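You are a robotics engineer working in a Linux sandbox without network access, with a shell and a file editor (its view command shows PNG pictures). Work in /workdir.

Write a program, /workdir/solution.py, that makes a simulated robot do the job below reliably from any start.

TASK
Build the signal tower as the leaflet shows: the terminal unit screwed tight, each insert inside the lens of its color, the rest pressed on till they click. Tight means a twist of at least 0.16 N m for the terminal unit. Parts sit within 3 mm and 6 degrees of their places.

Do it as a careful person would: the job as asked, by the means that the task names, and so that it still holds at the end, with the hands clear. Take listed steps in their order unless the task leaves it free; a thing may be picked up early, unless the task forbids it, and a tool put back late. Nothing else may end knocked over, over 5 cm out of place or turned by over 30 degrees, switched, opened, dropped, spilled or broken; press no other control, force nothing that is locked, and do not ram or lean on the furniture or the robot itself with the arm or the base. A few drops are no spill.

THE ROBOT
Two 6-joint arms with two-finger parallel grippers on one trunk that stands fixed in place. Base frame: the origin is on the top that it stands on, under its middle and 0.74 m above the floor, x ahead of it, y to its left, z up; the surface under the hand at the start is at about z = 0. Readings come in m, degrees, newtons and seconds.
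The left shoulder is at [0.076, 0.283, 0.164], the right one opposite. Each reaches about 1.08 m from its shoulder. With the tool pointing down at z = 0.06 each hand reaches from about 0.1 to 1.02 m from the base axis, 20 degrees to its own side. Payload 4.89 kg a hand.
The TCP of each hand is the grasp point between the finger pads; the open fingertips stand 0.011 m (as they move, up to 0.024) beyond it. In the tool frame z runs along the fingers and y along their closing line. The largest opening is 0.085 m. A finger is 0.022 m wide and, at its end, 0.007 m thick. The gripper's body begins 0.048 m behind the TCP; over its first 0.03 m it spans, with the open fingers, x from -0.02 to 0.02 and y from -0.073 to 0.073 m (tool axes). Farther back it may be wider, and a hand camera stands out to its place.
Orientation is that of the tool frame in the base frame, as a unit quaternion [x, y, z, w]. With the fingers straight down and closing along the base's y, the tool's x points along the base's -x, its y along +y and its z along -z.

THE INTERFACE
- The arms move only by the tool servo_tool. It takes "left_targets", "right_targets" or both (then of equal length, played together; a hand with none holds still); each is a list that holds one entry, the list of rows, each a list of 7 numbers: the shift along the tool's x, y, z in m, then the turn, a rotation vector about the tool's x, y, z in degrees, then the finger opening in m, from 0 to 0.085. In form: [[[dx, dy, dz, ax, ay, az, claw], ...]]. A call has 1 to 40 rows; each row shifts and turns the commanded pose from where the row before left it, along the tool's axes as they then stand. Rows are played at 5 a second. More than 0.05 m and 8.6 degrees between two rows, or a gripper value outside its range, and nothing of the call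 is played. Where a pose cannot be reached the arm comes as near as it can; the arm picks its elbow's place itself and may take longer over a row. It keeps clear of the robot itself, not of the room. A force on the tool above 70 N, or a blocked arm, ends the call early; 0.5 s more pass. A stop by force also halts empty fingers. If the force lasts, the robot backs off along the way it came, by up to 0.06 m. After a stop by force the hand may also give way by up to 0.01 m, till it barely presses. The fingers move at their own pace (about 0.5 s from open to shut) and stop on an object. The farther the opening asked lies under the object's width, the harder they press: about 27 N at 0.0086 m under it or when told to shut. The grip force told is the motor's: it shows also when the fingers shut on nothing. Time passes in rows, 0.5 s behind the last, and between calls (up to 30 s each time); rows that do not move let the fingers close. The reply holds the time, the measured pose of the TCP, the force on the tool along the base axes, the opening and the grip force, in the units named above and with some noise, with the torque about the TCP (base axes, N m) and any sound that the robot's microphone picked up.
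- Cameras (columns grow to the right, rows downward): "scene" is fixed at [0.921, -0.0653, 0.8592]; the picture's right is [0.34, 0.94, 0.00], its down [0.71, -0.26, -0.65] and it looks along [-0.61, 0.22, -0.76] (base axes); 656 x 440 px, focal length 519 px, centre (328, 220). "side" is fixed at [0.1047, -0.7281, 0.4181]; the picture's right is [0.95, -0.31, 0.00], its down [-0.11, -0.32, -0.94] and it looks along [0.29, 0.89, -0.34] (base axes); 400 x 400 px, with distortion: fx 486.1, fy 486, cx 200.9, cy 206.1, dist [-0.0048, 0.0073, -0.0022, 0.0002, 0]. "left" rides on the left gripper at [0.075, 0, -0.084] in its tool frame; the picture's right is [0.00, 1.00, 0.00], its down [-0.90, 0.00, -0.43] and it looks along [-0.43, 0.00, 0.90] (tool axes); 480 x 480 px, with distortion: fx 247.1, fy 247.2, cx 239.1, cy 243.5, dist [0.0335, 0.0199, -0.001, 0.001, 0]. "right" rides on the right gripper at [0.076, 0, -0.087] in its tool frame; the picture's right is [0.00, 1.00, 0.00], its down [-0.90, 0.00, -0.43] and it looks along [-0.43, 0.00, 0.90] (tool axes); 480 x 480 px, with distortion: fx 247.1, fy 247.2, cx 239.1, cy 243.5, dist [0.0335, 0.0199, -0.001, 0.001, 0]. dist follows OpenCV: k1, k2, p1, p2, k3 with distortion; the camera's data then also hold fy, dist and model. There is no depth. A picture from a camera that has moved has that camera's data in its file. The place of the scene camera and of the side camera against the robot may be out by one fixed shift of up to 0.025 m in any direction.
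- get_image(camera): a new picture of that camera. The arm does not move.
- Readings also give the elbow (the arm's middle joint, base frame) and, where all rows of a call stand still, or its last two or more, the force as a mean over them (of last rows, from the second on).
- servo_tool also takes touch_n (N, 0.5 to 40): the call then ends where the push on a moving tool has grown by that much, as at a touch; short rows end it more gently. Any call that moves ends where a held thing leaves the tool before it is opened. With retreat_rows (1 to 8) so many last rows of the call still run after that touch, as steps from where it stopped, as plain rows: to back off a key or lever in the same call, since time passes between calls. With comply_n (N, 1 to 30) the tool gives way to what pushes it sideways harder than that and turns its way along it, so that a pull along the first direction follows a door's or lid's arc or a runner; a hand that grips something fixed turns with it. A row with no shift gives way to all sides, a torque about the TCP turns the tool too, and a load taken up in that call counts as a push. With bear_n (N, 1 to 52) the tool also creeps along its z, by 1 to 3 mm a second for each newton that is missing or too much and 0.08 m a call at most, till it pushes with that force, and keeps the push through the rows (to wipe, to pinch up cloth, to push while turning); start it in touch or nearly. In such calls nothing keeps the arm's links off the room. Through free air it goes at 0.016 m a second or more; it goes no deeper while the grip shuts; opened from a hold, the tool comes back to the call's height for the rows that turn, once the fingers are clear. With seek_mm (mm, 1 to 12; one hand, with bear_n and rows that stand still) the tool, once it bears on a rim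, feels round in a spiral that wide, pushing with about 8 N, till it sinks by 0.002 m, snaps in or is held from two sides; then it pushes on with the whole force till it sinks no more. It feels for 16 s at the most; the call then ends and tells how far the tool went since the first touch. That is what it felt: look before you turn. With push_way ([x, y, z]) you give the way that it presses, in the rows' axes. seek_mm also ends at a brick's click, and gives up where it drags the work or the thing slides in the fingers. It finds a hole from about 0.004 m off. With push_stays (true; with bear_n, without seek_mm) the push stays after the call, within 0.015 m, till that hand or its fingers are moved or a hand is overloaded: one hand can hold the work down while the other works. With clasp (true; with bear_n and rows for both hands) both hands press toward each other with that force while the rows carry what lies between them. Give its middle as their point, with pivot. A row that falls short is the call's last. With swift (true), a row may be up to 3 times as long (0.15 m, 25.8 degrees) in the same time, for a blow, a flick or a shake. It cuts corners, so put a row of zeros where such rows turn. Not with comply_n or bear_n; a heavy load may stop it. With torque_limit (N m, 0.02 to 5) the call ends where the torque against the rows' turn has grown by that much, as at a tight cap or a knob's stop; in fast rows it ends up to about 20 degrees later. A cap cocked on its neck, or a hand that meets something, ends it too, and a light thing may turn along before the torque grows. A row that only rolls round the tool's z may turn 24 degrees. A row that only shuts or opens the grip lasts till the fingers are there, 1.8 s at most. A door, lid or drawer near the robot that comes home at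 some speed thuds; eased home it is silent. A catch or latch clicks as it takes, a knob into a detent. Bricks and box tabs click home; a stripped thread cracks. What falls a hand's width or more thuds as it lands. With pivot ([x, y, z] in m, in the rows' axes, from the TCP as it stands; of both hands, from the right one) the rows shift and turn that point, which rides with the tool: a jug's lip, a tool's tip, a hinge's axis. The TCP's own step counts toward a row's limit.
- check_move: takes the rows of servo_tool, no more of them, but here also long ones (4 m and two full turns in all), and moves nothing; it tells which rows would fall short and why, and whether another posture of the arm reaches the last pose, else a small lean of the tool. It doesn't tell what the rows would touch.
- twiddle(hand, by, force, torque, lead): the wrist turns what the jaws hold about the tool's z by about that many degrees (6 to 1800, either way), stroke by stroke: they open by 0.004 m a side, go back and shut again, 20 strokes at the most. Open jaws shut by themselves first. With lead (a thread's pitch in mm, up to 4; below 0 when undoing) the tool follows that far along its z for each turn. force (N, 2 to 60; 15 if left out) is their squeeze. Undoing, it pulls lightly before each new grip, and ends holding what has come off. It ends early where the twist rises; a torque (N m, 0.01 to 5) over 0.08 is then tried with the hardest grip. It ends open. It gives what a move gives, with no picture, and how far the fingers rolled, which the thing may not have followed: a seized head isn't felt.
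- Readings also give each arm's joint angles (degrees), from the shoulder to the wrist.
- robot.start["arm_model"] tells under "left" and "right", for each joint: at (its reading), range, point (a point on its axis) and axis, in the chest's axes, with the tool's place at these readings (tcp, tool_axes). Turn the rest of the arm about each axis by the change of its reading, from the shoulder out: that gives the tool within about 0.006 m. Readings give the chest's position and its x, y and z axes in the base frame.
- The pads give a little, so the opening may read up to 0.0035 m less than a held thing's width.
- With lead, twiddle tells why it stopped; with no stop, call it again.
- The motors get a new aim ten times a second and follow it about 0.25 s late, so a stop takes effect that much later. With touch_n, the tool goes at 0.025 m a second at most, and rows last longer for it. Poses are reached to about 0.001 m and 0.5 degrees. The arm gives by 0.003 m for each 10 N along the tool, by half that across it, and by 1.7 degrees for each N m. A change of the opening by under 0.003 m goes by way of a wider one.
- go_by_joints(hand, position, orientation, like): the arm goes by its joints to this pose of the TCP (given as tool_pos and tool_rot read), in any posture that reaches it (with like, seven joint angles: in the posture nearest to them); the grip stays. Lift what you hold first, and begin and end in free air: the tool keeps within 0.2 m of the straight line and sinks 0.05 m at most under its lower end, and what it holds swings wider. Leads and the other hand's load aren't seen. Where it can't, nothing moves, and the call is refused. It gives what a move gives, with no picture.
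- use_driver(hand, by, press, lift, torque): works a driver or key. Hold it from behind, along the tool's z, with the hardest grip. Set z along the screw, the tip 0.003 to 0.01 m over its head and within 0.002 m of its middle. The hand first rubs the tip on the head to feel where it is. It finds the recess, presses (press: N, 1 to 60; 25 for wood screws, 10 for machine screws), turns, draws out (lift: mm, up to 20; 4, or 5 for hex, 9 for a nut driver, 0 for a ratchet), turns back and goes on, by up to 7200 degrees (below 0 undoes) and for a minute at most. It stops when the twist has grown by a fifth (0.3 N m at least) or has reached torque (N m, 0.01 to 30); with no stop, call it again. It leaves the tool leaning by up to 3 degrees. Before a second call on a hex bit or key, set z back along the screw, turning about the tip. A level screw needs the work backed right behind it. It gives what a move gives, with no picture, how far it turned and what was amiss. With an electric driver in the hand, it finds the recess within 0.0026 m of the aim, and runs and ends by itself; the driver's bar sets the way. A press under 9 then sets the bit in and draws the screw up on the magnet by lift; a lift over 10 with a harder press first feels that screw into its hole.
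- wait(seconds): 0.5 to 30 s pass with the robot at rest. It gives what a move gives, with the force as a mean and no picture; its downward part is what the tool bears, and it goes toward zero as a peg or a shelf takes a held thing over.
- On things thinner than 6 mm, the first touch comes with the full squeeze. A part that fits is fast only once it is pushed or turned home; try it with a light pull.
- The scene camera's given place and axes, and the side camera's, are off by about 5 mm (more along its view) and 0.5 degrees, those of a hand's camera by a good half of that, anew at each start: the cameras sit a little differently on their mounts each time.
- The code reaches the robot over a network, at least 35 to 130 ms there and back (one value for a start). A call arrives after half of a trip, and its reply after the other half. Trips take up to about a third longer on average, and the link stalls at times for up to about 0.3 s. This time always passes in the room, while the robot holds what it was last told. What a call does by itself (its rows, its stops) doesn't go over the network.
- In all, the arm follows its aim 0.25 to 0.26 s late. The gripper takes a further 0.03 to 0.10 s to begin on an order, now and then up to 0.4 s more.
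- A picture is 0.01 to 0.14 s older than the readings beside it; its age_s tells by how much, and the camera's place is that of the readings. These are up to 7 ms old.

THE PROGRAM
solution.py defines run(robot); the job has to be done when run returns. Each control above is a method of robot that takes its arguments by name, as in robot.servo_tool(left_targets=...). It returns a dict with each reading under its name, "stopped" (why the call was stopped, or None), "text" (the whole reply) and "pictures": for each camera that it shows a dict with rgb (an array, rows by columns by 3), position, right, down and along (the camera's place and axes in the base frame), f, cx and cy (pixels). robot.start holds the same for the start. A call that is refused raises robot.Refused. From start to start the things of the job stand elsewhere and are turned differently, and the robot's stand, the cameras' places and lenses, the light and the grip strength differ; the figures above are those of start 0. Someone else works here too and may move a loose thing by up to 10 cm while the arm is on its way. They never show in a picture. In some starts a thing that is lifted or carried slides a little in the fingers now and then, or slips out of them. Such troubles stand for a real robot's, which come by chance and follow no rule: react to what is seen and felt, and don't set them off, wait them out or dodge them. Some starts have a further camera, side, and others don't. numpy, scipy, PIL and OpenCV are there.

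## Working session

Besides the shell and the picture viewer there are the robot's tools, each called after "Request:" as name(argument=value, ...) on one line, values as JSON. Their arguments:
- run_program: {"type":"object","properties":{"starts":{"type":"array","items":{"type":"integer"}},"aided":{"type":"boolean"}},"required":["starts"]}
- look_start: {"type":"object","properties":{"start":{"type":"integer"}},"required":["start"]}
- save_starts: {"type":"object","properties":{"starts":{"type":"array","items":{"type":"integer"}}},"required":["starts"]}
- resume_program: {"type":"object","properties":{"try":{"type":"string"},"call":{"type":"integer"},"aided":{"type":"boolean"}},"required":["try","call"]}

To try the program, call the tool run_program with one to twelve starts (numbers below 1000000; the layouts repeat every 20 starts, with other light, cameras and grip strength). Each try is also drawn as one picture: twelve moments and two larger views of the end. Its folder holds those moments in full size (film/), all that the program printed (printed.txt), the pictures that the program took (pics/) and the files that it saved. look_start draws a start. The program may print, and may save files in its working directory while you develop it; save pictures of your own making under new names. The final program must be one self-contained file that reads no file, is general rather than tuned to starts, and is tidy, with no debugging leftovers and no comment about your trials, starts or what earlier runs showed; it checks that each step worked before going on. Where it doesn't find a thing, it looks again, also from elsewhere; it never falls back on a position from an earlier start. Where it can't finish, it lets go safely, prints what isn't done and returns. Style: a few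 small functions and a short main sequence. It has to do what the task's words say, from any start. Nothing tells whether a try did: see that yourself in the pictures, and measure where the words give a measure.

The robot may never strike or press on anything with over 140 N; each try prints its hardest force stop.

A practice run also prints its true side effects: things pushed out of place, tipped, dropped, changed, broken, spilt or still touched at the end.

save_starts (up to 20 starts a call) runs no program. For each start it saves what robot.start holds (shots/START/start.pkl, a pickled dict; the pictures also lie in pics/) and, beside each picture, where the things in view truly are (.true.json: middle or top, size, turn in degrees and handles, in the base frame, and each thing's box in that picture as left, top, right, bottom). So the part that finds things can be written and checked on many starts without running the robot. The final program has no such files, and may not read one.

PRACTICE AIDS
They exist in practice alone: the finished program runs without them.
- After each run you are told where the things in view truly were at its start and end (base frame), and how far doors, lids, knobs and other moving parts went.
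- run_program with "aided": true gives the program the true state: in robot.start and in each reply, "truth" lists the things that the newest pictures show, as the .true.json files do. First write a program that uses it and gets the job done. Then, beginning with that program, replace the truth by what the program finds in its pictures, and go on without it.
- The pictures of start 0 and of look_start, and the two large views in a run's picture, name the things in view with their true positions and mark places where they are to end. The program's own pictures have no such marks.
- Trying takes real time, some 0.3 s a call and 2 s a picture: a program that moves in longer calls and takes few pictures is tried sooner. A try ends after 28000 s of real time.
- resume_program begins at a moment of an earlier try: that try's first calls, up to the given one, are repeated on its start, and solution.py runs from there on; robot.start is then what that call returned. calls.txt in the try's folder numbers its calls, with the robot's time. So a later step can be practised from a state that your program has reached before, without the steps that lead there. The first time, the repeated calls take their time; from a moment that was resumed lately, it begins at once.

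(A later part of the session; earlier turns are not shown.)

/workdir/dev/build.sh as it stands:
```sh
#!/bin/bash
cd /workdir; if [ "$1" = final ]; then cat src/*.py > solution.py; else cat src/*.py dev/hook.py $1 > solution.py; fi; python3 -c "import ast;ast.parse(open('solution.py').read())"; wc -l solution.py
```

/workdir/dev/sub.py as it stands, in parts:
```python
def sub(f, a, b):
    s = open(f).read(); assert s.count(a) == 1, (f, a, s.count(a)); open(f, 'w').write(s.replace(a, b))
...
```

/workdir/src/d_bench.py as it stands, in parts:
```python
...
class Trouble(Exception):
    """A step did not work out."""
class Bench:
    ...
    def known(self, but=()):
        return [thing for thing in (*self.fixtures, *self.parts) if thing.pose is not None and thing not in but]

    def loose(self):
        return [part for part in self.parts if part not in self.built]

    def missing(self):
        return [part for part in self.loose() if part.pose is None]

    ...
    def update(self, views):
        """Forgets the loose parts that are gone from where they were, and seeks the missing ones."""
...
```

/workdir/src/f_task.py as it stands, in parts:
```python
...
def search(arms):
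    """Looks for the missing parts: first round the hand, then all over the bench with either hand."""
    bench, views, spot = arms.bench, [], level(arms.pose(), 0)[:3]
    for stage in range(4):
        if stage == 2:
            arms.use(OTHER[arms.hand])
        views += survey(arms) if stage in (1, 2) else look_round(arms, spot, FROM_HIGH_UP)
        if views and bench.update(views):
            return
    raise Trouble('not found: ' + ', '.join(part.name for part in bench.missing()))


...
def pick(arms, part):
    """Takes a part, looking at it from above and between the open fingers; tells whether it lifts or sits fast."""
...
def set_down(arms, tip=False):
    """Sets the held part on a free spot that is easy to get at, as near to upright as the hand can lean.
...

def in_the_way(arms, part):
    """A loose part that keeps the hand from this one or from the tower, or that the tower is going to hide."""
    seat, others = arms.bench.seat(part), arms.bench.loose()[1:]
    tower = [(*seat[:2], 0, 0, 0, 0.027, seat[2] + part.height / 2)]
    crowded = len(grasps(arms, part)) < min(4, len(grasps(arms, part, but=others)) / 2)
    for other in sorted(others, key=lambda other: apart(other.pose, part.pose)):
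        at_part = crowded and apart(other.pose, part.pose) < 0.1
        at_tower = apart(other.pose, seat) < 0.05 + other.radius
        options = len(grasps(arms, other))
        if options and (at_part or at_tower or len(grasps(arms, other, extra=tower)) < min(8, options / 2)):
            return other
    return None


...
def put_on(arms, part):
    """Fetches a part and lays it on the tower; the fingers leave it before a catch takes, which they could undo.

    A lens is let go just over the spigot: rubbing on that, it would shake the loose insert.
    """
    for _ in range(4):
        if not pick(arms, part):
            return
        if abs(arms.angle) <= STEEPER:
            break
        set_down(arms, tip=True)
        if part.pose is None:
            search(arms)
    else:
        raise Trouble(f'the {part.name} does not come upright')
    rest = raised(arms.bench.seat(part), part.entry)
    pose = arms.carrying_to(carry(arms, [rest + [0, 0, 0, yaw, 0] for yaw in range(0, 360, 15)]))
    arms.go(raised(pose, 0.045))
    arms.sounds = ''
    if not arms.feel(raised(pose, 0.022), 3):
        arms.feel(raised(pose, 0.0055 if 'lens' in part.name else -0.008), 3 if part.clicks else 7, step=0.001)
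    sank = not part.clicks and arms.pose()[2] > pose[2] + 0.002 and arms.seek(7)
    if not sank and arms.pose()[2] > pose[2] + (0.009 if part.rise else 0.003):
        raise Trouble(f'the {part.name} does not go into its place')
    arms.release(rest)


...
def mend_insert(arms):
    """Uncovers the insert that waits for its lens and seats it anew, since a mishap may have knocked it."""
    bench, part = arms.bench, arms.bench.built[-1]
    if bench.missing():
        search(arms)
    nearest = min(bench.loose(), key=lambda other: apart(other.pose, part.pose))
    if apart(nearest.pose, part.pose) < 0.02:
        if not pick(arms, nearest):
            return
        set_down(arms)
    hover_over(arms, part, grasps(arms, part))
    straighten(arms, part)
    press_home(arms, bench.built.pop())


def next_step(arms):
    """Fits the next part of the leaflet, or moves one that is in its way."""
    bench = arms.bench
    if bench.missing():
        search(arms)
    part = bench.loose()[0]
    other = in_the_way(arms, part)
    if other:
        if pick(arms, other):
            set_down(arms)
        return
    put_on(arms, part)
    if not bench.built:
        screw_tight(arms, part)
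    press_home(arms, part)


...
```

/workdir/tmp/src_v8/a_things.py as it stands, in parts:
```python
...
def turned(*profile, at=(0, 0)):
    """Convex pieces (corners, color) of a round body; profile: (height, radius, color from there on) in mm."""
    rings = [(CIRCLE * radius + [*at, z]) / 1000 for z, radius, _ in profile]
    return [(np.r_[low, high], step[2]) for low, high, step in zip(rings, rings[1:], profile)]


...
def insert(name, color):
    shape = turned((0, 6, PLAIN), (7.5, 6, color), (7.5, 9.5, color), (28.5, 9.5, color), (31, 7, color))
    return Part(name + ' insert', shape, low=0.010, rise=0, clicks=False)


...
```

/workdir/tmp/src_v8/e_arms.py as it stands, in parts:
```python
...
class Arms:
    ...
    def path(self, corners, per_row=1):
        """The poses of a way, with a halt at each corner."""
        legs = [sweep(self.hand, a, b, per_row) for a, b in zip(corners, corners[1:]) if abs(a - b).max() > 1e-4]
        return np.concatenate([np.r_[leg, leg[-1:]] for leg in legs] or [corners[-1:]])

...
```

```bash
cd /workdir; dev/build.sh final; cat src/b_vision.py src/c_body.py; cat dev/hook.py dev/exp15.py
```

```text
1186 solution.py
# ---------------------------------------------------------------- seeing

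CELL = 0.004
GRID = np.array([[(x, y, 0) for y in np.arange(-0.9, 0.9, CELL)] for x in np.arange(-0.1, 0.9, CELL)])


def ramp(value, zero, one):
    return np.clip((value - zero) / (one - zero), 0, 1)


def color_shares(rgb):
    """For each pixel, from 0 to 1: how well it agrees with each color. The blue mat sets the white balance."""
    rgb = cv2.GaussianBlur(rgb.astype(np.float32), (0, 0), 0.6) + 4
    blue = (rgb[..., 2] > 1.35 * rgb[..., 0]) & (rgb[..., 2] > 1.1 * rgb[..., 1]) & (rgb[..., 2] > 60)
    rgb /= np.median(rgb[blue], 0) if blue.any() else rgb.mean()
    u, v, glow = np.log(rgb[..., 0] / rgb[..., 1]), np.log(rgb[..., 1] / rgb[..., 2]), rgb.mean(2)
    clear = ((np.hypot(u, v) < 0.08) & (glow > 0.5)).astype(np.float32)
    light = (cv2.blur(glow * clear, (81, 81)) + 0.01) / (cv2.blur(clear, (81, 81)) + 0.01)
    glow = np.log(glow / light)
    red = ramp(u - v, 0.15, 0.5)
    green = ramp(v - u, 0.15, 0.5) * ramp(u, 0.22, 0.07)
    amber = ramp(v, 0.38, 0.68) * ramp(u, 0.1, 0.25) * (1 - red)
    rest = np.maximum(0, 1 - red - green - amber)
    blueness = np.maximum(0, rgb[..., 2] - 0.6 * rgb[..., 0]) / 0.4 / light
    mat = rest * ramp(blueness / np.maximum(cv2.dilate(blueness, np.ones((7, 7))), 0.6), 0.3, 0.7)
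    plain = rest - mat
    dark, white = plain * ramp(glow, -0.2, -0.6), plain * ramp(glow, -0.05, 0.3)
    return np.dstack([np.full_like(mat, 0.5), dark, plain - dark, plain - 0.35 * dark, 0.75 * plain, white,
                      red, amber, green, 1 - mat])


def edge_strengths(rgb):
    """Between neighboring rows and columns: 1 on the very crest of a color edge, else near 0."""
    smooth = cv2.GaussianBlur(rgb.astype(np.float32), (0, 0), 0.7)
    floor = 1.5 + 0.03 * smooth.mean(2)
    steps = [np.linalg.norm(np.diff(smooth, axis=axis, append=smooth.take([-1], axis)), axis=2) for axis in (0, 1)]
    crests = [cv2.dilate(step, np.ones(size)) for step, size in zip(steps, ((7, 1), (1, 7)))]
    return [(step / np.maximum(crest, 2 * floor)) ** 2 for step, crest in zip(steps, crests)]


class View:
    """An undistorted picture of a hand camera, as evidence from -100 to 100 for each color."""

    def __init__(self, picture, mount, balls):
        self.given_axes = Rotation.from_matrix(np.array([picture[k] for k in ('right', 'down', 'along')]).T)
        self.given_place = np.array(picture['position'])
        self.lens = np.array([[picture['f'], 0, picture['cx']], [0, picture['fy'], picture['cy']], [0, 0, 1]])
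        raw, bend = np.ascontiguousarray(picture['rgb']), np.array(picture['dist'])
        self.rgb = cv2.undistort(raw, self.lens, bend)
        self.evidence = np.round(200 * color_shares(self.rgb) - 100).astype(np.int8)
        self.edges = edge_strengths(self.rgb)
        self.remount(mount)
        framed = cv2.undistort(np.full(raw.shape[:2], 255, np.uint8), self.lens, bend) == 255
        self.depths = np.where(framed, self.depths_to(balls), 0)
        self.usable = np.isinf(self.depths)

    def remount(self, mount):
        """Applies the camera's shift and turn on its mount, both in its own axes."""
        self.place = self.given_place + self.given_axes.apply(mount[:3])
        self.axes = (self.given_axes * Rotation.from_rotvec(mount[3:])).as_matrix()

    def project(self, points):
        seen = (points - self.place) @ self.axes
        depth = np.maximum(seen[..., 2:], 0.02 * abs(seen).sum(-1, keepdims=True))
        return seen[..., :2] / depth * self.lens.diagonal()[:2] + self.lens[:2, 2]

    def sample(self, image, points):
        """The values of an image where a grid of points shows; 0 outside."""
        return cv2.remap(image.astype(np.float32), self.project(points).astype(np.float32), None, cv2.INTER_LINEAR)

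    def draw(self, thing, pose):
        """The window of the picture that a thing takes up, and its colors in there."""
        axes = frame(pose)
        pixels = self.project(thing.corners @ axes.T + pose[:3])
        low = np.clip(pixels.min((0, 1)) - 4, 0, self.usable.shape[::-1]).astype(int)
        high = np.clip(pixels.max((0, 1)) + 5, 0, self.usable.shape[::-1]).astype(int)
        canvas = np.zeros((high - low)[::-1], np.uint8)
        if canvas.size:
            outward = pixels - pixels.mean(1, keepdims=True)
            pixels -= 0.5 * outward / (np.hypot(outward[..., :1], outward[..., 1:]) + 0.1)  # filling adds half a pixel
            for k in np.argsort(-abs(thing.levels - (self.place - pose[:3]) @ axes[:, 2])):
                paint(canvas, pixels[k] - low, thing.colors[k])
        return np.s_[low[1]:high[1], low[0]:high[0]], canvas

    def depths_to(self, balls):
        """How far each pixel sees till it meets the balls of the robot's own body."""
        depths = np.full(self.rgb.shape[:2], np.inf, np.float32)
        gaps = np.linalg.norm(balls[:, :3] - self.place, axis=1) - balls[:, 3]
        for k in np.argsort(-gaps):
            sight, radius = balls[k, :3] - self.place, balls[k, 3]
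            if sight @ self.axes[:, 2] > radius / 2:
                rim = (1.1 * radius + 0.004) * CIRCLE[:, :2] @ np.linalg.svd([sight])[2][1:]
                paint(depths, self.project(self.place + sight + rim), gaps[k])
        return depths

    def without(self, known, mat=None, depth=np.inf):
        """A copy in which known parts, and the robot up to this depth, hide what they cover.

        Known fixtures and all beyond the mat speak for nothing in it.
        """
        view = copy.copy(self)
        view.usable, view.evidence = self.depths >= depth, self.evidence.copy()
        if mat is not None:
            rows, columns = np.indices(self.usable.shape)
            rays = np.dstack([columns, rows, np.ones_like(rows)]) @ (self.axes @ np.linalg.inv(self.lens)).T
            ground = self.place[:2] + rays[..., :2] * self.place[2] / np.maximum(-rays[..., 2:], 1e-3)
            room = ((ground < mat[0]) | (ground > mat[1])).any(2)
            view.evidence[room] = np.minimum(view.evidence[room], 0)
        for thing in known:
            window, canvas = self.draw(thing, thing.pose)
            if not canvas.size:
                continue
            evidence = view.evidence[window]
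            agreeing = np.take_along_axis(self.evidence[window], canvas[..., None], 2)[..., 0] > 0
            covered = widened(canvas > 0) & widened(agreeing)
            if isinstance(thing, Part):
                view.usable[window] &= ~covered
            else:
                covered &= agreeing | (evidence[..., RED:ANY].max(2) <= 0)
                evidence[covered] = np.minimum(evidence[covered], 0)
        return view

    def shows(self, thing, pose):
        """Whether nearly all of a thing at this pose would be in plain sight."""
        return self.sample(self.usable, thing.corners @ frame(pose).T + pose[:3]).mean() > 0.9

    def agreement(self, thing, pose):
        """For a thing at this pose: agreeing less disagreeing pixels, the edges that it meets, its usable pixels."""
        window, canvas = self.draw(thing, pose)
        usable = self.usable[window]
        rows, columns = np.nonzero(canvas * usable)
        edges = (self.edges[0][window][:-1][(canvas[1:] != canvas[:-1]) & usable[1:]].sum()
                 + self.edges[1][window][:, :-1][(canvas[:, 1:] != canvas[:, :-1]) & usable[:, 1:]].sum())
        return self.evidence[window][rows, columns, canvas[rows, columns]].sum() / 100, edges, len(rows)


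def widened(mask):
    return cv2.dilate(mask.astype(np.uint8), np.ones((5, 5))) > 0


def paint(canvas, pixels, value):
    cv2.fillConvexPoly(canvas, cv2.convexHull(np.round(pixels * 16).astype(np.int32)), value, shift=4)


def score(thing, pose, views, sharp=0.0):
    return sum(np.dot(view.agreement(thing, pose), [1, sharp, 0]) for view in views)


def quality(thing, pose, views):
    """From -1 to 1: how well the usable pixels of a thing agree with it."""
    agree, _, count = np.sum([view.agreement(thing, pose) for view in views], 0)
    return agree / (count + 20)


def fit(thing, pose, views, steps, sharp=0.0):
    """The pose that agrees best, sought from this one along the given steps; sharp: the weight of the edges."""
    steps = np.array(steps, float)
    start = np.r_[np.zeros((1, len(steps))), np.eye(len(steps))]
    options = dict(initial_simplex=start, xatol=0.05 if sharp else 0.2, fatol=np.inf)
    best = optimize.minimize(lambda amounts: -score(thing, pose + amounts @ steps, views, sharp), start[0],
                             method='Nelder-Mead', options=options)
    return pose + best.x @ steps


def fit_finely(thing, pose, views, steps):
    return fit(thing, fit(thing, pose, views, steps), views, np.multiply(steps, 0.3), sharp=3.0)


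def filled(views, z):
    """Over the grid at this height: the share of the views that show other than the mat; nan where none looks."""
    seen = sum(view.sample(view.usable, GRID + [0, 0, z]) for view in views)
    stuff = sum(view.sample(view.usable * (view.evidence[..., ANY] > 0), GRID + [0, 0, z]) for view in views)
    return stuff / np.where(seen > 0.5, seen, np.nan)


def lumps(cells, least):
    """The middles of the lumps among these grid cells that are at least this wide, the widest first."""
    depth, found = ndimage.gaussian_filter(ndimage.distance_transform_edt(cells) * CELL, 0.7), []
    while depth.max() > least / 2 and len(found) < 16:
        middle = GRID[np.unravel_index(depth.argmax(), depth.shape)]
        depth[np.linalg.norm(GRID - middle, axis=2) < 1.1 * depth.max() + 0.006] = 0
        found.append(middle[:2])
    return found


# ---------------------------------------------------------------- the robot's body

SHOULDERS = {'left': np.array([0.06, 0.42, 0.164]), 'right': np.array([0.06, -0.42, 0.164])}
UPPER_ARM, FOREARM, WRIST_SIDE, WRIST_LINK, HAND = 0.425, 0.392, 0.134, 0.1, 0.242
DOWN = np.diag([-1.0, 1.0, -1.0])
UP = np.array([0.0, 0.0, 1.0])


def rod(start, end, radius, count):
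    """Balls (x, y, z, radius) from one point to another."""
    centres = np.linspace(start, end, count, axis=-2)
    return np.concatenate([centres, np.full(centres.shape[:-1] + (1,), radius)], -1)


TRUNK = np.r_[rod([0, 0, 0.01], [0, 0, 0.09], 0.054, 4), rod([-0.02, 0, 0.13], [-0.07, 0, 0.73], 0.035, 18)]
FEET = {hand: rod(shoulder * [1, 1, 0], shoulder, 0.08, 4) for hand, shoulder in SHOULDERS.items()}


def fingertip(opening):
    """How far the fingertips stand beyond the TCP."""
    return np.interp(opening, [0.02, 0.055, 0.07, 0.085], [0.024, 0.0205, 0.017, 0.011])


def hand_balls(opening):
    """Balls in the tool's frame that fill the pads (the first 20), the knuckles, the palm and the camera."""
    tip, y = fingertip(opening), opening / 2
    pads = [rod([x, s * (y + 0.003), tip - 0.005], [x, s * (y + 0.007), tip - 0.04], 0.0058, 5)
            for x in (-0.0055, 0.0055) for s in (-1, 1)]
    knuckles = [rod([0, s * (y + 0.011), tip - 0.055], [0, s * 0.046, -0.08], 0.021, 3) for s in (-1, 1)]
    return np.concatenate(pads + knuckles + [rod([0, 0, -0.085], [0, 0, -0.2], 0.04, 5),
                                             rod([-0.033, 0, -0.1], [0.081, 0, -0.1], 0.027, 3)])


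def heading(hand, wrist):
    """The direction in degrees of the plane in which the arm bends."""
    x, y = (wrist - SHOULDERS[hand])[..., :2].T
    side = np.sign(SHOULDERS[hand][1])
    return np.degrees(np.arctan2(y, x) + side * np.arcsin(np.minimum(1, WRIST_SIDE / np.hypot(x, y))))


def body(hand, poses, balls):
    """The balls of the hand and the arm at each of these TCP poses, and whether the joints reach it."""
    shoulder, axes = SHOULDERS[hand], frame(poses) @ DOWN
    wrist = poses[:, :3] - HAND * axes[:, :, 2]
    angle, side = heading(hand, wrist), np.sign(shoulder[1])
    across = np.c_[-sin(angle), cos(angle), 0 * angle]
    link = np.cross(axes[:, :, 2], across)
    bend = np.linalg.norm(link, axis=1)
    link /= bend[:, None] + 1e-9
    inward = -side * WRIST_SIDE * across
    end = wrist - WRIST_LINK * link - inward
    span = np.linalg.norm(end - shoulder, axis=1, keepdims=True)
    along, aim = (span ** 2 + UPPER_ARM ** 2 - FOREARM ** 2) / (2 * span), (end - shoulder) / span
    elbow = shoulder + along * aim + np.sqrt(np.maximum(0, UPPER_ARM ** 2 - along ** 2)) * np.cross(aim, across)
    reached = ((0.168 < span[:, 0]) & (span[:, 0] < 0.81) & (bend > 0.4) & (abs(angle) < 168)
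               & (np.hypot(*(wrist - shoulder)[:, :2].T) > 0.17) & ((axes[:, :, 0] * link).sum(1) < cos(14)))
    centres = poses[:, None, :3] + balls[:, :3] @ axes.transpose(0, 2, 1)
    tool = np.dstack([centres, np.tile(balls[:, 3], (len(poses), 1))])
    links = [rod(end + inward, wrist, 0.062, 3), rod(end, end + inward, 0.08, 3), rod(elbow, end, 0.07, 7),
             rod(shoulder + inward, elbow + inward, 0.075, 6)]
    return np.concatenate([tool] + links, 1), reached


def distance(balls, blocks):
    """From each ball to the nearest block. A block stands on the bench: (x, y, yaw, half x, half y, rounding, top)."""
    x, y, z, radius = np.moveaxis(balls, -1, 0)
    least = np.inf
    for at_x, at_y, yaw, half_x, half_y, rounding, top in blocks:
        u = np.maximum(0, abs((x - at_x) * cos(yaw) + (y - at_y) * sin(yaw)) - half_x)
        v = np.maximum(0, abs((y - at_y) * cos(yaw) - (x - at_x) * sin(yaw)) - half_y)
        least = np.minimum(least, np.maximum(0, np.sqrt(u * u + v * v) - rounding) ** 2 + np.maximum(0, z - top) ** 2)
    return np.sqrt(least) - radius


def clearance(hand, poses, balls, blocks):
    """The room that hand and arm have at each pose: to the blocks, the bench, and the arm's own foot and shoulder."""
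    arm, reached = body(hand, poses, balls)
    to_bench = (arm[:, 20:, 2] - arm[:, 20:, 3]).min(1) + 0.01
    tool, root = arm[:, :len(balls), None], np.hstack([arm[:, -6:-4], [FEET[hand]] * len(poses)])[:, None]
    to_root = (np.linalg.norm((tool - root)[..., :3], axis=3) - (tool + root)[..., 3]).min((1, 2))
    return np.where(reached, np.min([distance(arm, blocks).min(1), to_bench, to_root / 3 + 0.004], 0), -1)


def sweep(hand, start, goal, per_row=1):
    """Poses from one pose to another that go round the arm's foot, spaced for the rows of a move."""
    ends = np.array([start, goal], float)
    facing = heading(hand, ends[:, :3] - HAND * (frame(ends) @ DOWN)[:, :, 2])
    x, y = (ends[:, :2] - SHOULDERS[hand][:2]).T
    yaws = facing + wrap(ends[:, 3] - facing)
    polar = np.c_[np.degrees(np.arctan2(y, x)), np.hypot(x, y), ends[:, 2], yaws, ends[:, 4]]
    change = polar[1] - polar[0]
    length = np.linalg.norm([np.radians(change[0]) * polar[:, 1].max(), change[1], change[2]])
    rows = int(max(length / 0.04, np.hypot(change[3], change[4]) / 8)) + 1
    bearing, reach, *rest = np.linspace(*polar, rows * per_row + 1)[1:].T
    return np.column_stack([SHOULDERS[hand][:2] + np.c_[reach * cos(bearing), reach * sin(bearing)], *rest])




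# ======== development hook ========
import pickle as _pickle, time as _time, traceback as _tb, os as _os, builtins as _bi
_LOG = []; _STATE = dict(truth=None, t=0.0); _KEY = []; _DETAIL = []
_NAME = {'insert': 'led insert', 'lens': 'lens module', 'unit': 'terminal unit', 'buzzer': 'buzzer', 'cap': 'top cap', 'leaflet': 'leaflet', 'stand': 'lamp stand'}
def _say(*a, key=False):
    line = f"[{len(_LOG):3d} t={_STATE['t']:.0f}] " + ' '.join(map(str, a)); _DETAIL.append(line)
    if key: _KEY.append(line[:170])
def print(*a): _say('>>>', *a, key=True)
def _err(thing, pose=None):
    pose = thing.pose if pose is None else pose
    if pose is None: return 'None'
    ts = [t for t in _STATE['truth'] or [] if t['name'] == _NAME.get(thing.name.split()[-1])]
    txt = f"{np.round(pose[:3]*1000,1).tolist()}" + (f" yaw {pose[3]:.0f} lean {pose[4]:.1f}" if abs(pose[4]) > 0.5 else '')
    if not ts: return txt
    t = min(ts, key=lambda t: np.linalg.norm(t['centre'] - pose[:3]))
    return txt + f" err {np.round((pose[:3]-t['centre'])*1000,1).tolist()}" + (f" true tilt {t['tilt']}" if t['tilt'] else '')
class _Spy:
    def __init__(s, robot): s._r, s.start, s.Refused = robot, robot.start, robot.Refused
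    def __getattr__(s, name):
        def call(**kw):
            r = getattr(s._r, name)(**kw)
            _LOG.append((name, kw, r))
            if r.get('truth'): _STATE['truth'] = r['truth']
            if r.get('t') is not None: _STATE['t'] = r['t']
            extra = [l for l in r['text'].split('\n') if name not in ('get_image', 'check_move') and not l.startswith(('t:', 'left_', 'right_', 'chest', 'left joints', 'right joints', 'truth', 'head pan', 'stops so far'))]
            extra = [e.replace('the force on the tool changed by as much as was asked', 'TOUCH').split('; the commanded')[0] for e in extra]
            if name == 'check_move' and 'every row' not in r['text']: _say('CHECK', r['text'][:230])
            h = kw.get('hand') or ('left' if 'left_targets' in kw else 'right')
            if extra or (name == 'servo_tool' and len(kw) > 1):
                _say(name, {k: v for k, v in kw.items() if 'targets' not in k and k != 'push_way'}, np.round(np.array(r[h+'_tool_pos'])*1000, 1).tolist(), 'F', r[h+'_ft_force'], 'w', r[h+'_width'], [e[:150] for e in extra])
                if r.get('heard') not in (None, 'snap'): _say('heard', r['heard'], key=True)
            _track(name, kw, r, h)
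            return r
        return call
_TR = dict(rel=None, loose={})
def _track(name, kw, r, h):
    arms = _STATE.get('arms')
    if not arms or not r.get('truth') or name in ('get_image', 'check_move'): return
    if arms.held:
        h = arms.hand; p = np.array(r[h+'_tool_pos']); R = Rotation.from_quat(r[h+'_tool_rot']).as_matrix()
        ts = [t for t in r['truth'] if t['name'] == _NAME[arms.held.name.split()[-1]]]
        if not ts: _say('    TRACK held part not in truth'); return
        t = min(ts, key=lambda t: np.linalg.norm(t['centre'] - p))
        rel = np.r_[(t['centre'] - p) @ R * 1000, t['tilt'] - abs(np.degrees(np.arccos(np.clip(-R[2, 2], -1, 1))))]
        if _TR['rel'] is None: _TR['rel'] = rel
        if abs(rel - _TR['rel'])[:3].max() > 1.8 or abs(rel - _TR['rel'])[3] > 2.5:
            _say('    TRACK slide', arms.held.name, np.round(_TR['rel'], 1), '->', np.round(rel, 1), 'tcp', np.round(p*1000), kw.get('touch_n', '')); _TR['rel'] = rel
    else: _TR['rel'] = None
_init = Arms.__init__
def _init2(s, *a): _init(s, *a); _STATE['arms'] = s
Arms.__init__ = _init2
def _wrap(owner, name, after):
    f = owner[name] if isinstance(owner, dict) else getattr(owner, name)
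    def g(*a, **k):
        before = after(a, None, True)
        r = f(*a, **k); after(a, (r, before), False); return r
    owner.__setitem__(name, g) if isinstance(owner, dict) else setattr(owner, name, g)
def _find(a, r, pre):
    if pre: return list(a[1]), _time.process_time()
    for t in r[1][0]: _say('  find', t.name, _err(t))
def _cal(a, r, pre):
    if not pre: m = a[0].mounts[a[0].hand]; _say('CAL', a[0].hand, len(r[0]), np.round(m[:3]*1000, 1), np.round(np.degrees(m[3:]), 2), np.round(a[0].bench.plate.pose*[1000, 1000, 1000, 1, 1], 2))
def _fine(a, r, pre):
    if not pre and isinstance(a[0], Part):
        import sys; who = sys._getframe(6).f_code.co_name
        q, moved = quality(a[0], r[0], a[2]), r[0] - a[1]
        if who == 'pick' or q < 0.4 or np.linalg.norm(moved[:3]) > 0.005:
            _say('  fine', who, a[0].name, _err(a[0], r[0]), 'moved', np.round(moved*[1000, 1000, 1000, 1, 1], 1).tolist(), 'q %.2f' % q)
def _step(tag, key):
    def f(a, r, pre):
        if pre: _say(tag, *[x.name for x in a[1:] if isinstance(x, Thing)], a[0].held.name if a[0].held else '', a[0].hand, key=key)
        elif tag in ('hover',) : _say(' ', tag, '->', a[0].hand, np.round(r[0], 4))
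    return f
_wrap(Bench, 'find', _find); _wrap(globals(), 'calibrate', _cal); _wrap(globals(), 'fit_finely', _fine)
for _n, _t, _k in (('put_on', '=== PUT ON', False), ('search', 'SEARCH', True), ('set_down', 'SETDOWN', True), ('hover_over', 'hover', False), ('press_top', 'top', False)):
    if _n in globals(): _wrap(globals(), _n, _step(_t, _k))
def _stack(arms, tag, key=False):
    axis = arms.bench.plate.pose[:2]
    ts = sorted((t for t in _STATE['truth'] or [] if np.hypot(*(t['centre'][:2] - axis)) < 0.02 and 'insert' not in t['name']), key=lambda t: t['centre'][2])
    _say('STACK', tag, ' '.join('(%.1f,%.1f,%d|%d)' % (*((np.array(t['centre'])-[*axis,0])*1000)[:2], round(t['centre'][2]*1000), t['tilt']) for t in ts[-1:]), [t['tilt'] for t in ts], key=key)
_ff = fit_finely
def fit_finely(thing, pose, views, steps, **k):
    import sys
    r = _ff(thing, pose, views, steps, **k)
    if sys._getframe(1).f_code.co_name == 'straighten':
        _stack(_STATE['arms'], '%s seen %s q %.2f' % (thing.name, np.round((r - pose)[:2]*1000, 1), quality(thing, r, views)), key=np.hypot(*(r - pose)[:2]) > 0.0015)
    return r
_run = run
def run(robot):
    np.set_printoptions(suppress=True, linewidth=200)
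    try: (globals().get('_experiment') or _run)(_Spy(robot))
    except Exception: _bi.print(_tb.format_exc()); raise
    finally:
        _say('cpu', round(_time.process_time(), 1), key=True)
        _bi.print('\n'.join(_KEY)); open('detail.txt', 'w').write('\n'.join(_DETAIL) + '\n')
        if "NOLOG" not in globals(): _pickle.dump(dict(start=robot.start, log=_LOG), open('log.pkl', 'wb'))
_RNG = np.random.default_rng(int(_time.time()*1000) % 100000)
_follow = Arms.follow; _DROPS = collections.Counter()
def _follow2(s, poses):
    if s.held and 'lens' in s.held.name and s.held is s.bench.loose()[0] and _DROPS[s.held.name] < 2 and apart(poses[-1], s.bench.plate.pose) < 0.03 and apart(s.pose(), s.bench.plate.pose) < 0.03 and poses[-1][2] < s.pose()[2] - 0.01:
        _DROPS[s.held.name] += 1
        a, r = _RNG.uniform(0, 360), _RNG.uniform(0, 0.02)
        p = poses[-1] + [r * cos(a), r * sin(a), _RNG.uniform(0, 0.02), 0, 0]
        rows = s.rows(s.straight(p, 0.02)); rows += [[0]*6 + [0.0]] * 2 + [[0]*6 + [0.075]] * 3 + [[0, 0, -0.03, 0, 0, 0, 0.075], [0]*7]
        _say('DROP', s.held.name, round(r * 1000), key=True)
        s.play(rows); s.play([[0]*7])
    _follow(s, poses)
Arms.follow = _follow2
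_mend = mend_insert
def mend_insert(arms):
    part = arms.bench.built[-1]
    def ins():
        seat = arms.bench.seat(part)
        t = min([t for t in _STATE['truth'] if t['name'] == 'led insert'], key=lambda t: np.linalg.norm(t['centre'] - seat[:3]))
        return np.round((t['centre'] - seat[:3]) * 1000).astype(int).tolist(), t['tilt']
    b = ins()
    try: _mend(arms)
    finally: _say('MEND', b, ins(), key=True)
def _experiment(robot):
    _run(robot)
    _KEY[:] = [k[k.index(']') + 2:].replace('; trying again', '') for k in _KEY if not any(w in k for w in ('SEARCH', 'STACK', 'heard', 'slipped'))]
    _KEY[:] = ['; '.join(_KEY)]
```

```bash
cd /workdir; ls runs | grep 041; for s in runs/041_*; do echo == $s; tail -n 14 $s/detail.txt | cut -c1-220; done
```

```text
041_start11
041_start13
041_start17
041_start19
041_start4
041_start6
== runs/041_start11
[680 t=1372] SEARCH  right
[689 t=1387]   find green insert None
[701 t=1403]   find green insert None
[715 t=1434]   find green insert None
[721 t=1448]   find green insert None
[721 t=1448] >>> not found: green insert; trying again
[722 t=1458] SEARCH  left
[728 t=1466]   find green insert None
[740 t=1481]   find green insert None
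[754 t=1511]   find green insert None
[763 t=1531]   find green insert None
[763 t=1531] >>> not found: green insert; trying again
[763 t=1531] >>> Stopped: the green insert could not be fitted. Not fitted: green insert, green lens, amber insert, amber lens, red insert, red lens, buzzer, top cap.
[766 t=1545] cpu 418.6
== runs/041_start13
[703 t=1346] SEARCH  right
[706 t=1353]   find green insert None
[718 t=1367]   find green insert None
[732 t=1395]   find green insert None
[738 t=1408]   find green insert None
[738 t=1408] >>> not found: green insert; trying again
[739 t=1415] SEARCH  left
[745 t=1422]   find green insert None
[757 t=1437]   find green insert None
[771 t=1466]   find green insert None
[780 t=1485]   find green insert None
[780 t=1485] >>> not found: green insert; trying again
[780 t=1485] >>> Stopped: the green insert could not be fitted. Not fitted: green insert, green lens, amber insert, amber lens, red insert, red lens, buzzer, top cap.
[783 t=1498] cpu 386.7
== runs/041_start17
[902 t=1544] servo_tool {'touch_n': 20} [308.4, 48.2, 259.4] F [-0.9, 0.7, 1.2] w 0.0 ['heard: snap', 'stopped in row 15 (left hand): TOUCH']
[905 t=1546] STACK buzzer seen [ 0.9 -0. ] q 0.90 (1.1,0.2,217|0) [0, 0, 0, 0, 0]
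[905 t=1546] === PUT ON top cap  left
[905 t=1546] hover top cap  left
[907 t=1551]   hover -> left [  0.5084  -0.2122   0.0237 315.       0.    ]
[911 t=1556] servo_tool {'touch_n': 5} [507.7, -214.7, 22.9] F [-0.1, -0.5, -0.4] w 0.0773 []
[915 t=1560] servo_tool {'touch_n': 15} [508.1, -212.0, 36.4] F [0.2, -0.2, -0.7] w 0.0537 []
[920 t=1568] servo_tool {'touch_n': 3} [309.3, 52.2, 278.8] F [0.2, -0.1, -0.5] w 0.0537 []
[921 t=1574] servo_tool {'touch_n': 3} [311.8, 49.9, 256.4] F [-0.2, -0.1, 0.3] w 0.0537 ['stopped in row 25 (left hand): TOUCH']
[922 t=1575] top top cap  left
[927 t=1583] servo_tool {'touch_n': 20} [309.2, 49.8, 272.1] F [-0.1, -0.4, 2.1] w 0.0003 ['heard: snap', 'stopped in row 15 (left hand): TOUCH']
[930 t=1585] STACK top cap seen [-0.7 -0.2] q 0.95 (0.1,0.2,238|0) [0, 0, 0, 0, 0, 0]
[930 t=1585] >>> The signal tower is built.
[933 t=1588] cpu 183.0
== runs/041_start19
[721 t=1452] SEARCH  right
[724 t=1459]   find green insert None
[736 t=1474]   find green insert None
[750 t=1503]   find green insert None
[753 t=1513]   find green insert None
[753 t=1513] >>> not found: green insert; trying again
[754 t=1522] SEARCH  left
[760 t=1530]   find green insert None
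[772 t=1545]   find green insert None
[786 t=1576]   find green insert None
[789 t=1591]   find green insert None
[789 t=1591] >>> not found: green insert; trying again
[789 t=1591] >>> Stopped: the green insert could not be fitted. Not fitted: green insert, green lens, amber insert, amber lens, red insert, red lens, buzzer, top cap.
[792 t=1606] cpu 434.7
== runs/041_start4
[666 t=1369] SEARCH  right
[669 t=1376]   find green insert None
[681 t=1392]   find green insert None
[695 t=1420]   find green insert None
[698 t=1430]   find green insert None
[698 t=1430] >>> not found: green insert; trying again
[699 t=1437] SEARCH  left
[705 t=1445]   find green insert None
[717 t=1462]   find green insert None
[731 t=1492]   find green insert None
[734 t=1505]   find green insert None
[734 t=1505] >>> not found: green insert; trying again
[734 t=1505] >>> Stopped: the green insert could not be fitted. Not fitted: green insert, green lens, amber insert, amber lens, red insert, red lens, buzzer, top cap.
[737 t=1516] cpu 389.5
== runs/041_start6
[748 t=1463] SEARCH  right
[757 t=1477]   find green insert None
[769 t=1493]   find green insert None
[783 t=1523]   find green insert None
[789 t=1538]   find green insert None
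[789 t=1538] >>> not found: green insert; trying again
[790 t=1547] SEARCH  left
[799 t=1559]   find green insert None
[811 t=1575]   find green insert None
[825 t=1605]   find green insert None
[834 t=1627]   find green insert None
[834 t=1627] >>> not found: green insert; trying again
[834 t=1627] >>> Stopped: the green insert could not be fitted. Not fitted: green insert, green lens, amber insert, amber lens, red insert, red lens, buzzer, top cap.
[837 t=1642] cpu 457.6
```

```bash
cd /workdir; for s in 11 6 4 13 19; do echo == $s; grep -n -E "DROP|MEND|>>>|SEARCH|find|PUT ON|SETDOWN" runs/041_start$s/detail.txt | awk '/DROP/{p=1} p' | head -24 | cut -c1-170; done
```

```text
== 11
52:[144 t=321] DROP green lens 11
54:[145 t=325] >>> the green lens slipped out of the fingers; trying again
55:[146 t=326] SEARCH  right
56:[155 t=338]   find green lens [383.9, 127.9, 26.5] yaw 24 lean 90.0 err [-0.1, -0.1, -0.5] true tilt 90
65:[172 t=365] MEND ([106, 45, -66], 0) ([106, 45, -66], 0)
66:[172 t=365] >>> the green insert is not home; trying again
67:[173 t=366] SEARCH  right
68:[182 t=379]   find green insert None
69:[194 t=396]   find green insert None
70:[208 t=427]   find green insert None
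71:[217 t=444]   find green insert None
72:[217 t=444] >>> not found: green insert; trying again
73:[218 t=455] SEARCH  left
74:[227 t=469]   find green insert None
75:[239 t=486]   find green insert None
76:[253 t=515]   find green insert None
77:[262 t=535]   find green insert None
78:[262 t=535] >>> not found: green insert; trying again
79:[263 t=545] SEARCH  right
80:[272 t=560]   find green insert None
81:[284 t=576]   find green insert None
82:[298 t=606]   find green insert None
83:[307 t=624]   find green insert None
84:[307 t=624] >>> not found: green insert; trying again
== 6
44:[139 t=302] DROP green lens 15
46:[140 t=305] >>> the green lens slipped out of the fingers; trying again
47:[141 t=307] SEARCH  right
48:[150 t=318]   find green lens [268.6, 53.3, 95.0] err [0.6, 0.3, 0.0] true tilt 9
54:[161 t=336] SETDOWN green lens right
62:[178 t=359] MEND ([0, 0, 1], 0) ([0, 0, 1], 0)
63:[178 t=359] === PUT ON green lens  right
69:[191 t=377] DROP green lens 5
71:[192 t=380] >>> the green lens slipped out of the fingers; trying again
72:[193 t=382] SEARCH  right
73:[202 t=393]   find green lens [307.6, -82.8, 25.5] yaw 0 lean 180.0 err [0.6, 1.2, -0.5] true tilt 180
82:[219 t=419] MEND ([-65, 80, -66], 0) ([-65, 80, -66], 0)
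83:[219 t=419] >>> the green insert is not home; trying again
84:[220 t=420] SEARCH  right
85:[229 t=433]   find green insert None
86:[241 t=450]   find green insert None
87:[255 t=479]   find green insert None
88:[264 t=496]   find green insert None
89:[264 t=496] >>> not found: green insert; trying again
90:[265 t=506] SEARCH  left
91:[274 t=520]   find green insert None
92:[286 t=535]   find green insert None
93:[300 t=565]   find green insert None
94:[309 t=586]   find green insert None
== 4
44:[139 t=322] DROP green lens 10
46:[140 t=326] >>> the green lens slipped out of the fingers; trying again
47:[141 t=327] SEARCH  right
48:[150 t=338]   find green lens [384.0, 65.2, 25.5] yaw 0 lean 180.0 err [1.0, 1.2, -0.5] true tilt 180
57:[167 t=366] MEND ([81, 112, -53], 180) ([81, 112, -53], 180)
58:[167 t=366] >>> the green insert is not home; trying again
59:[168 t=367] SEARCH  right
60:[177 t=377]   find green insert None
61:[189 t=394]   find green insert None
62:[203 t=425]   find green insert None
63:[212 t=442]   find green insert None
64:[212 t=442] >>> not found: green insert; trying again
65:[213 t=452] SEARCH  left
66:[222 t=467]   find green insert None
67:[234 t=484]   find green insert None
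68:[248 t=514]   find green insert None
69:[257 t=535]   find green insert None
70:[257 t=535] >>> not found: green insert; trying again
71:[258 t=545] SEARCH  right
72:[267 t=560]   find green insert None
73:[279 t=576]   find green insert None
74:[293 t=606]   find green insert None
75:[299 t=619]   find green insert None
76:[299 t=619] >>> not found: green insert; trying again
== 13
44:[133 t=298] DROP green lens 15
46:[134 t=302] >>> the green lens slipped out of the fingers; trying again
47:[135 t=303] SEARCH  right
48:[141 t=308]   find green lens [150.6, -9.2, 95.0] err [-1.4, -1.2, 1.0] true tilt 13
54:[152 t=325] SETDOWN green lens right
62:[169 t=347] MEND ([0, 0, 1], 0) ([0, 0, 1], 0)
63:[169 t=347] === PUT ON green lens  right
69:[182 t=365] DROP green lens 3
71:[183 t=368] >>> the green lens slipped out of the fingers; trying again
72:[184 t=369] SEARCH  right
73:[190 t=375]   find green lens [159.5, 136.1, 25.5] yaw 0 lean 180.0 err [1.5, -1.9, -0.5] true tilt 180
82:[207 t=399] MEND ([1, 139, -53], 180) ([1, 139, -53], 180)
83:[207 t=399] >>> the green insert is not home; trying again
84:[208 t=401] SEARCH  right
85:[214 t=406]   find green insert None
86:[226 t=423]   find green insert None
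87:[240 t=451]   find green insert None
88:[246 t=464]   find green insert None
89:[246 t=464] >>> not found: green insert; trying again
90:[247 t=472] SEARCH  left
91:[253 t=480]   find green insert None
92:[265 t=495]   find green insert None
93:[279 t=524]   find green insert None
94:[282 t=533]   find green insert None
== 19
57:[152 t=332] DROP green lens 5
61:[153 t=336] >>> the green lens slipped out of the fingers; trying again
62:[154 t=337] SEARCH  right
63:[163 t=348]   find green lens [86.0, 5.2, 25.5] err [-1.0, -0.8, -0.5]
72:[180 t=374] MEND ([-77, -32, -72], 90) ([-77, -32, -72], 90)
73:[180 t=374] >>> the green insert is not home; trying again
74:[181 t=376] SEARCH  right
75:[190 t=388]   find green insert [231.9, 17.4, 9.5] yaw 5 lean 90.0 err [-1.1, -0.6, -0.5] true tilt 90
76:[190 t=388] === PUT ON green insert  right
91:[220 t=455] === PUT ON green lens  left
97:[233 t=474] DROP green lens 7
99:[234 t=477] >>> the green lens slipped out of the fingers; trying again
100:[235 t=478] SEARCH  left
101:[244 t=488]   find green lens [320.4, -113.6, 25.5] yaw 0 lean 180.0 err [0.4, 1.4, -0.5] true tilt 180
110:[261 t=514] MEND ([6, -173, -53], 180) ([6, -173, -53], 180)
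111:[261 t=514] >>> the green insert is not home; trying again
112:[262 t=515] SEARCH  left
113:[271 t=528]   find green insert None
114:[283 t=544]   find green insert None
115:[297 t=575]   find green insert None
116:[306 t=596]   find green insert None
117:[306 t=596] >>> not found: green insert; trying again
118:[307 t=609] SEARCH  right
119:[316 t=623]   find green insert None
```

```bash
cd /workdir; cp -r src tmp/src_v9; cat dev/sub.py; cat > tmp/ed.py <<'EOF'
import sys; sys.path.insert(0, 'dev')
from sub import *
sub(F, '''    """Looks for the missing parts: first round the hand, then all over the bench with either hand."""''',
 '''    """Looks for the missing parts, first round the hand and then all over the bench; tells whether all are found."""''')
sub(F, '''        if views and bench.update(views):
            return
    raise Trouble('not found: ' + ', '.join(part.name for part in bench.missing()))
''', '''        if views and bench.update(views):
            return True
    return False
''')
sub(F, '''def in_the_way(arms, part):''', '''def find_missing(arms):
    """Searches for what is missing. An insert may have fallen into the next lens, which is then moved and turned."""
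    bench = arms.bench
    if not bench.missing() or search(arms):
        return
    lost = ', '.join(part.name for part in bench.missing())
    lenses = [part for part in bench.known(but=bench.built) if 'lens' in part.name]
    if 'insert' in lost and lenses and pick(arms, lenses[0]):
        set_down(arms)
    raise Trouble(f'not found: {lost}')


def in_the_way(arms, part):''')
sub(F, '''        if part.pose is None:
            search(arms)
''', '''        find_missing(arms)
''')
sub(F, '''    bench, part = arms.bench, arms.bench.built[-1]
    if bench.missing():
        search(arms)
''', '''    bench, part = arms.bench, arms.bench.built[-1]
    find_missing(arms)
''')
sub(F, '''    bench = arms.bench
    if bench.missing():
        search(arms)
    part = bench.loose()[0]
''', '''    bench = arms.bench
    find_missing(arms)
    part = bench.loose()[0]
''')
EOF
python3 tmp/ed.py; dev/build.sh dev/exp15.py; awk 'length>120' src/*.py
```

```text
def sub(f, a, b):
    s = open(f).read(); assert s.count(a) == 1, (f, a, s.count(a)); open(f, 'w').write(s.replace(a, b))
A, B, C, D, E, F = ['/workdir/src/' + n + '.py' for n in ('a_things', 'b_vision', 'c_body', 'd_bench', 'e_arms', 'f_task')]
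1319 solution.py
```

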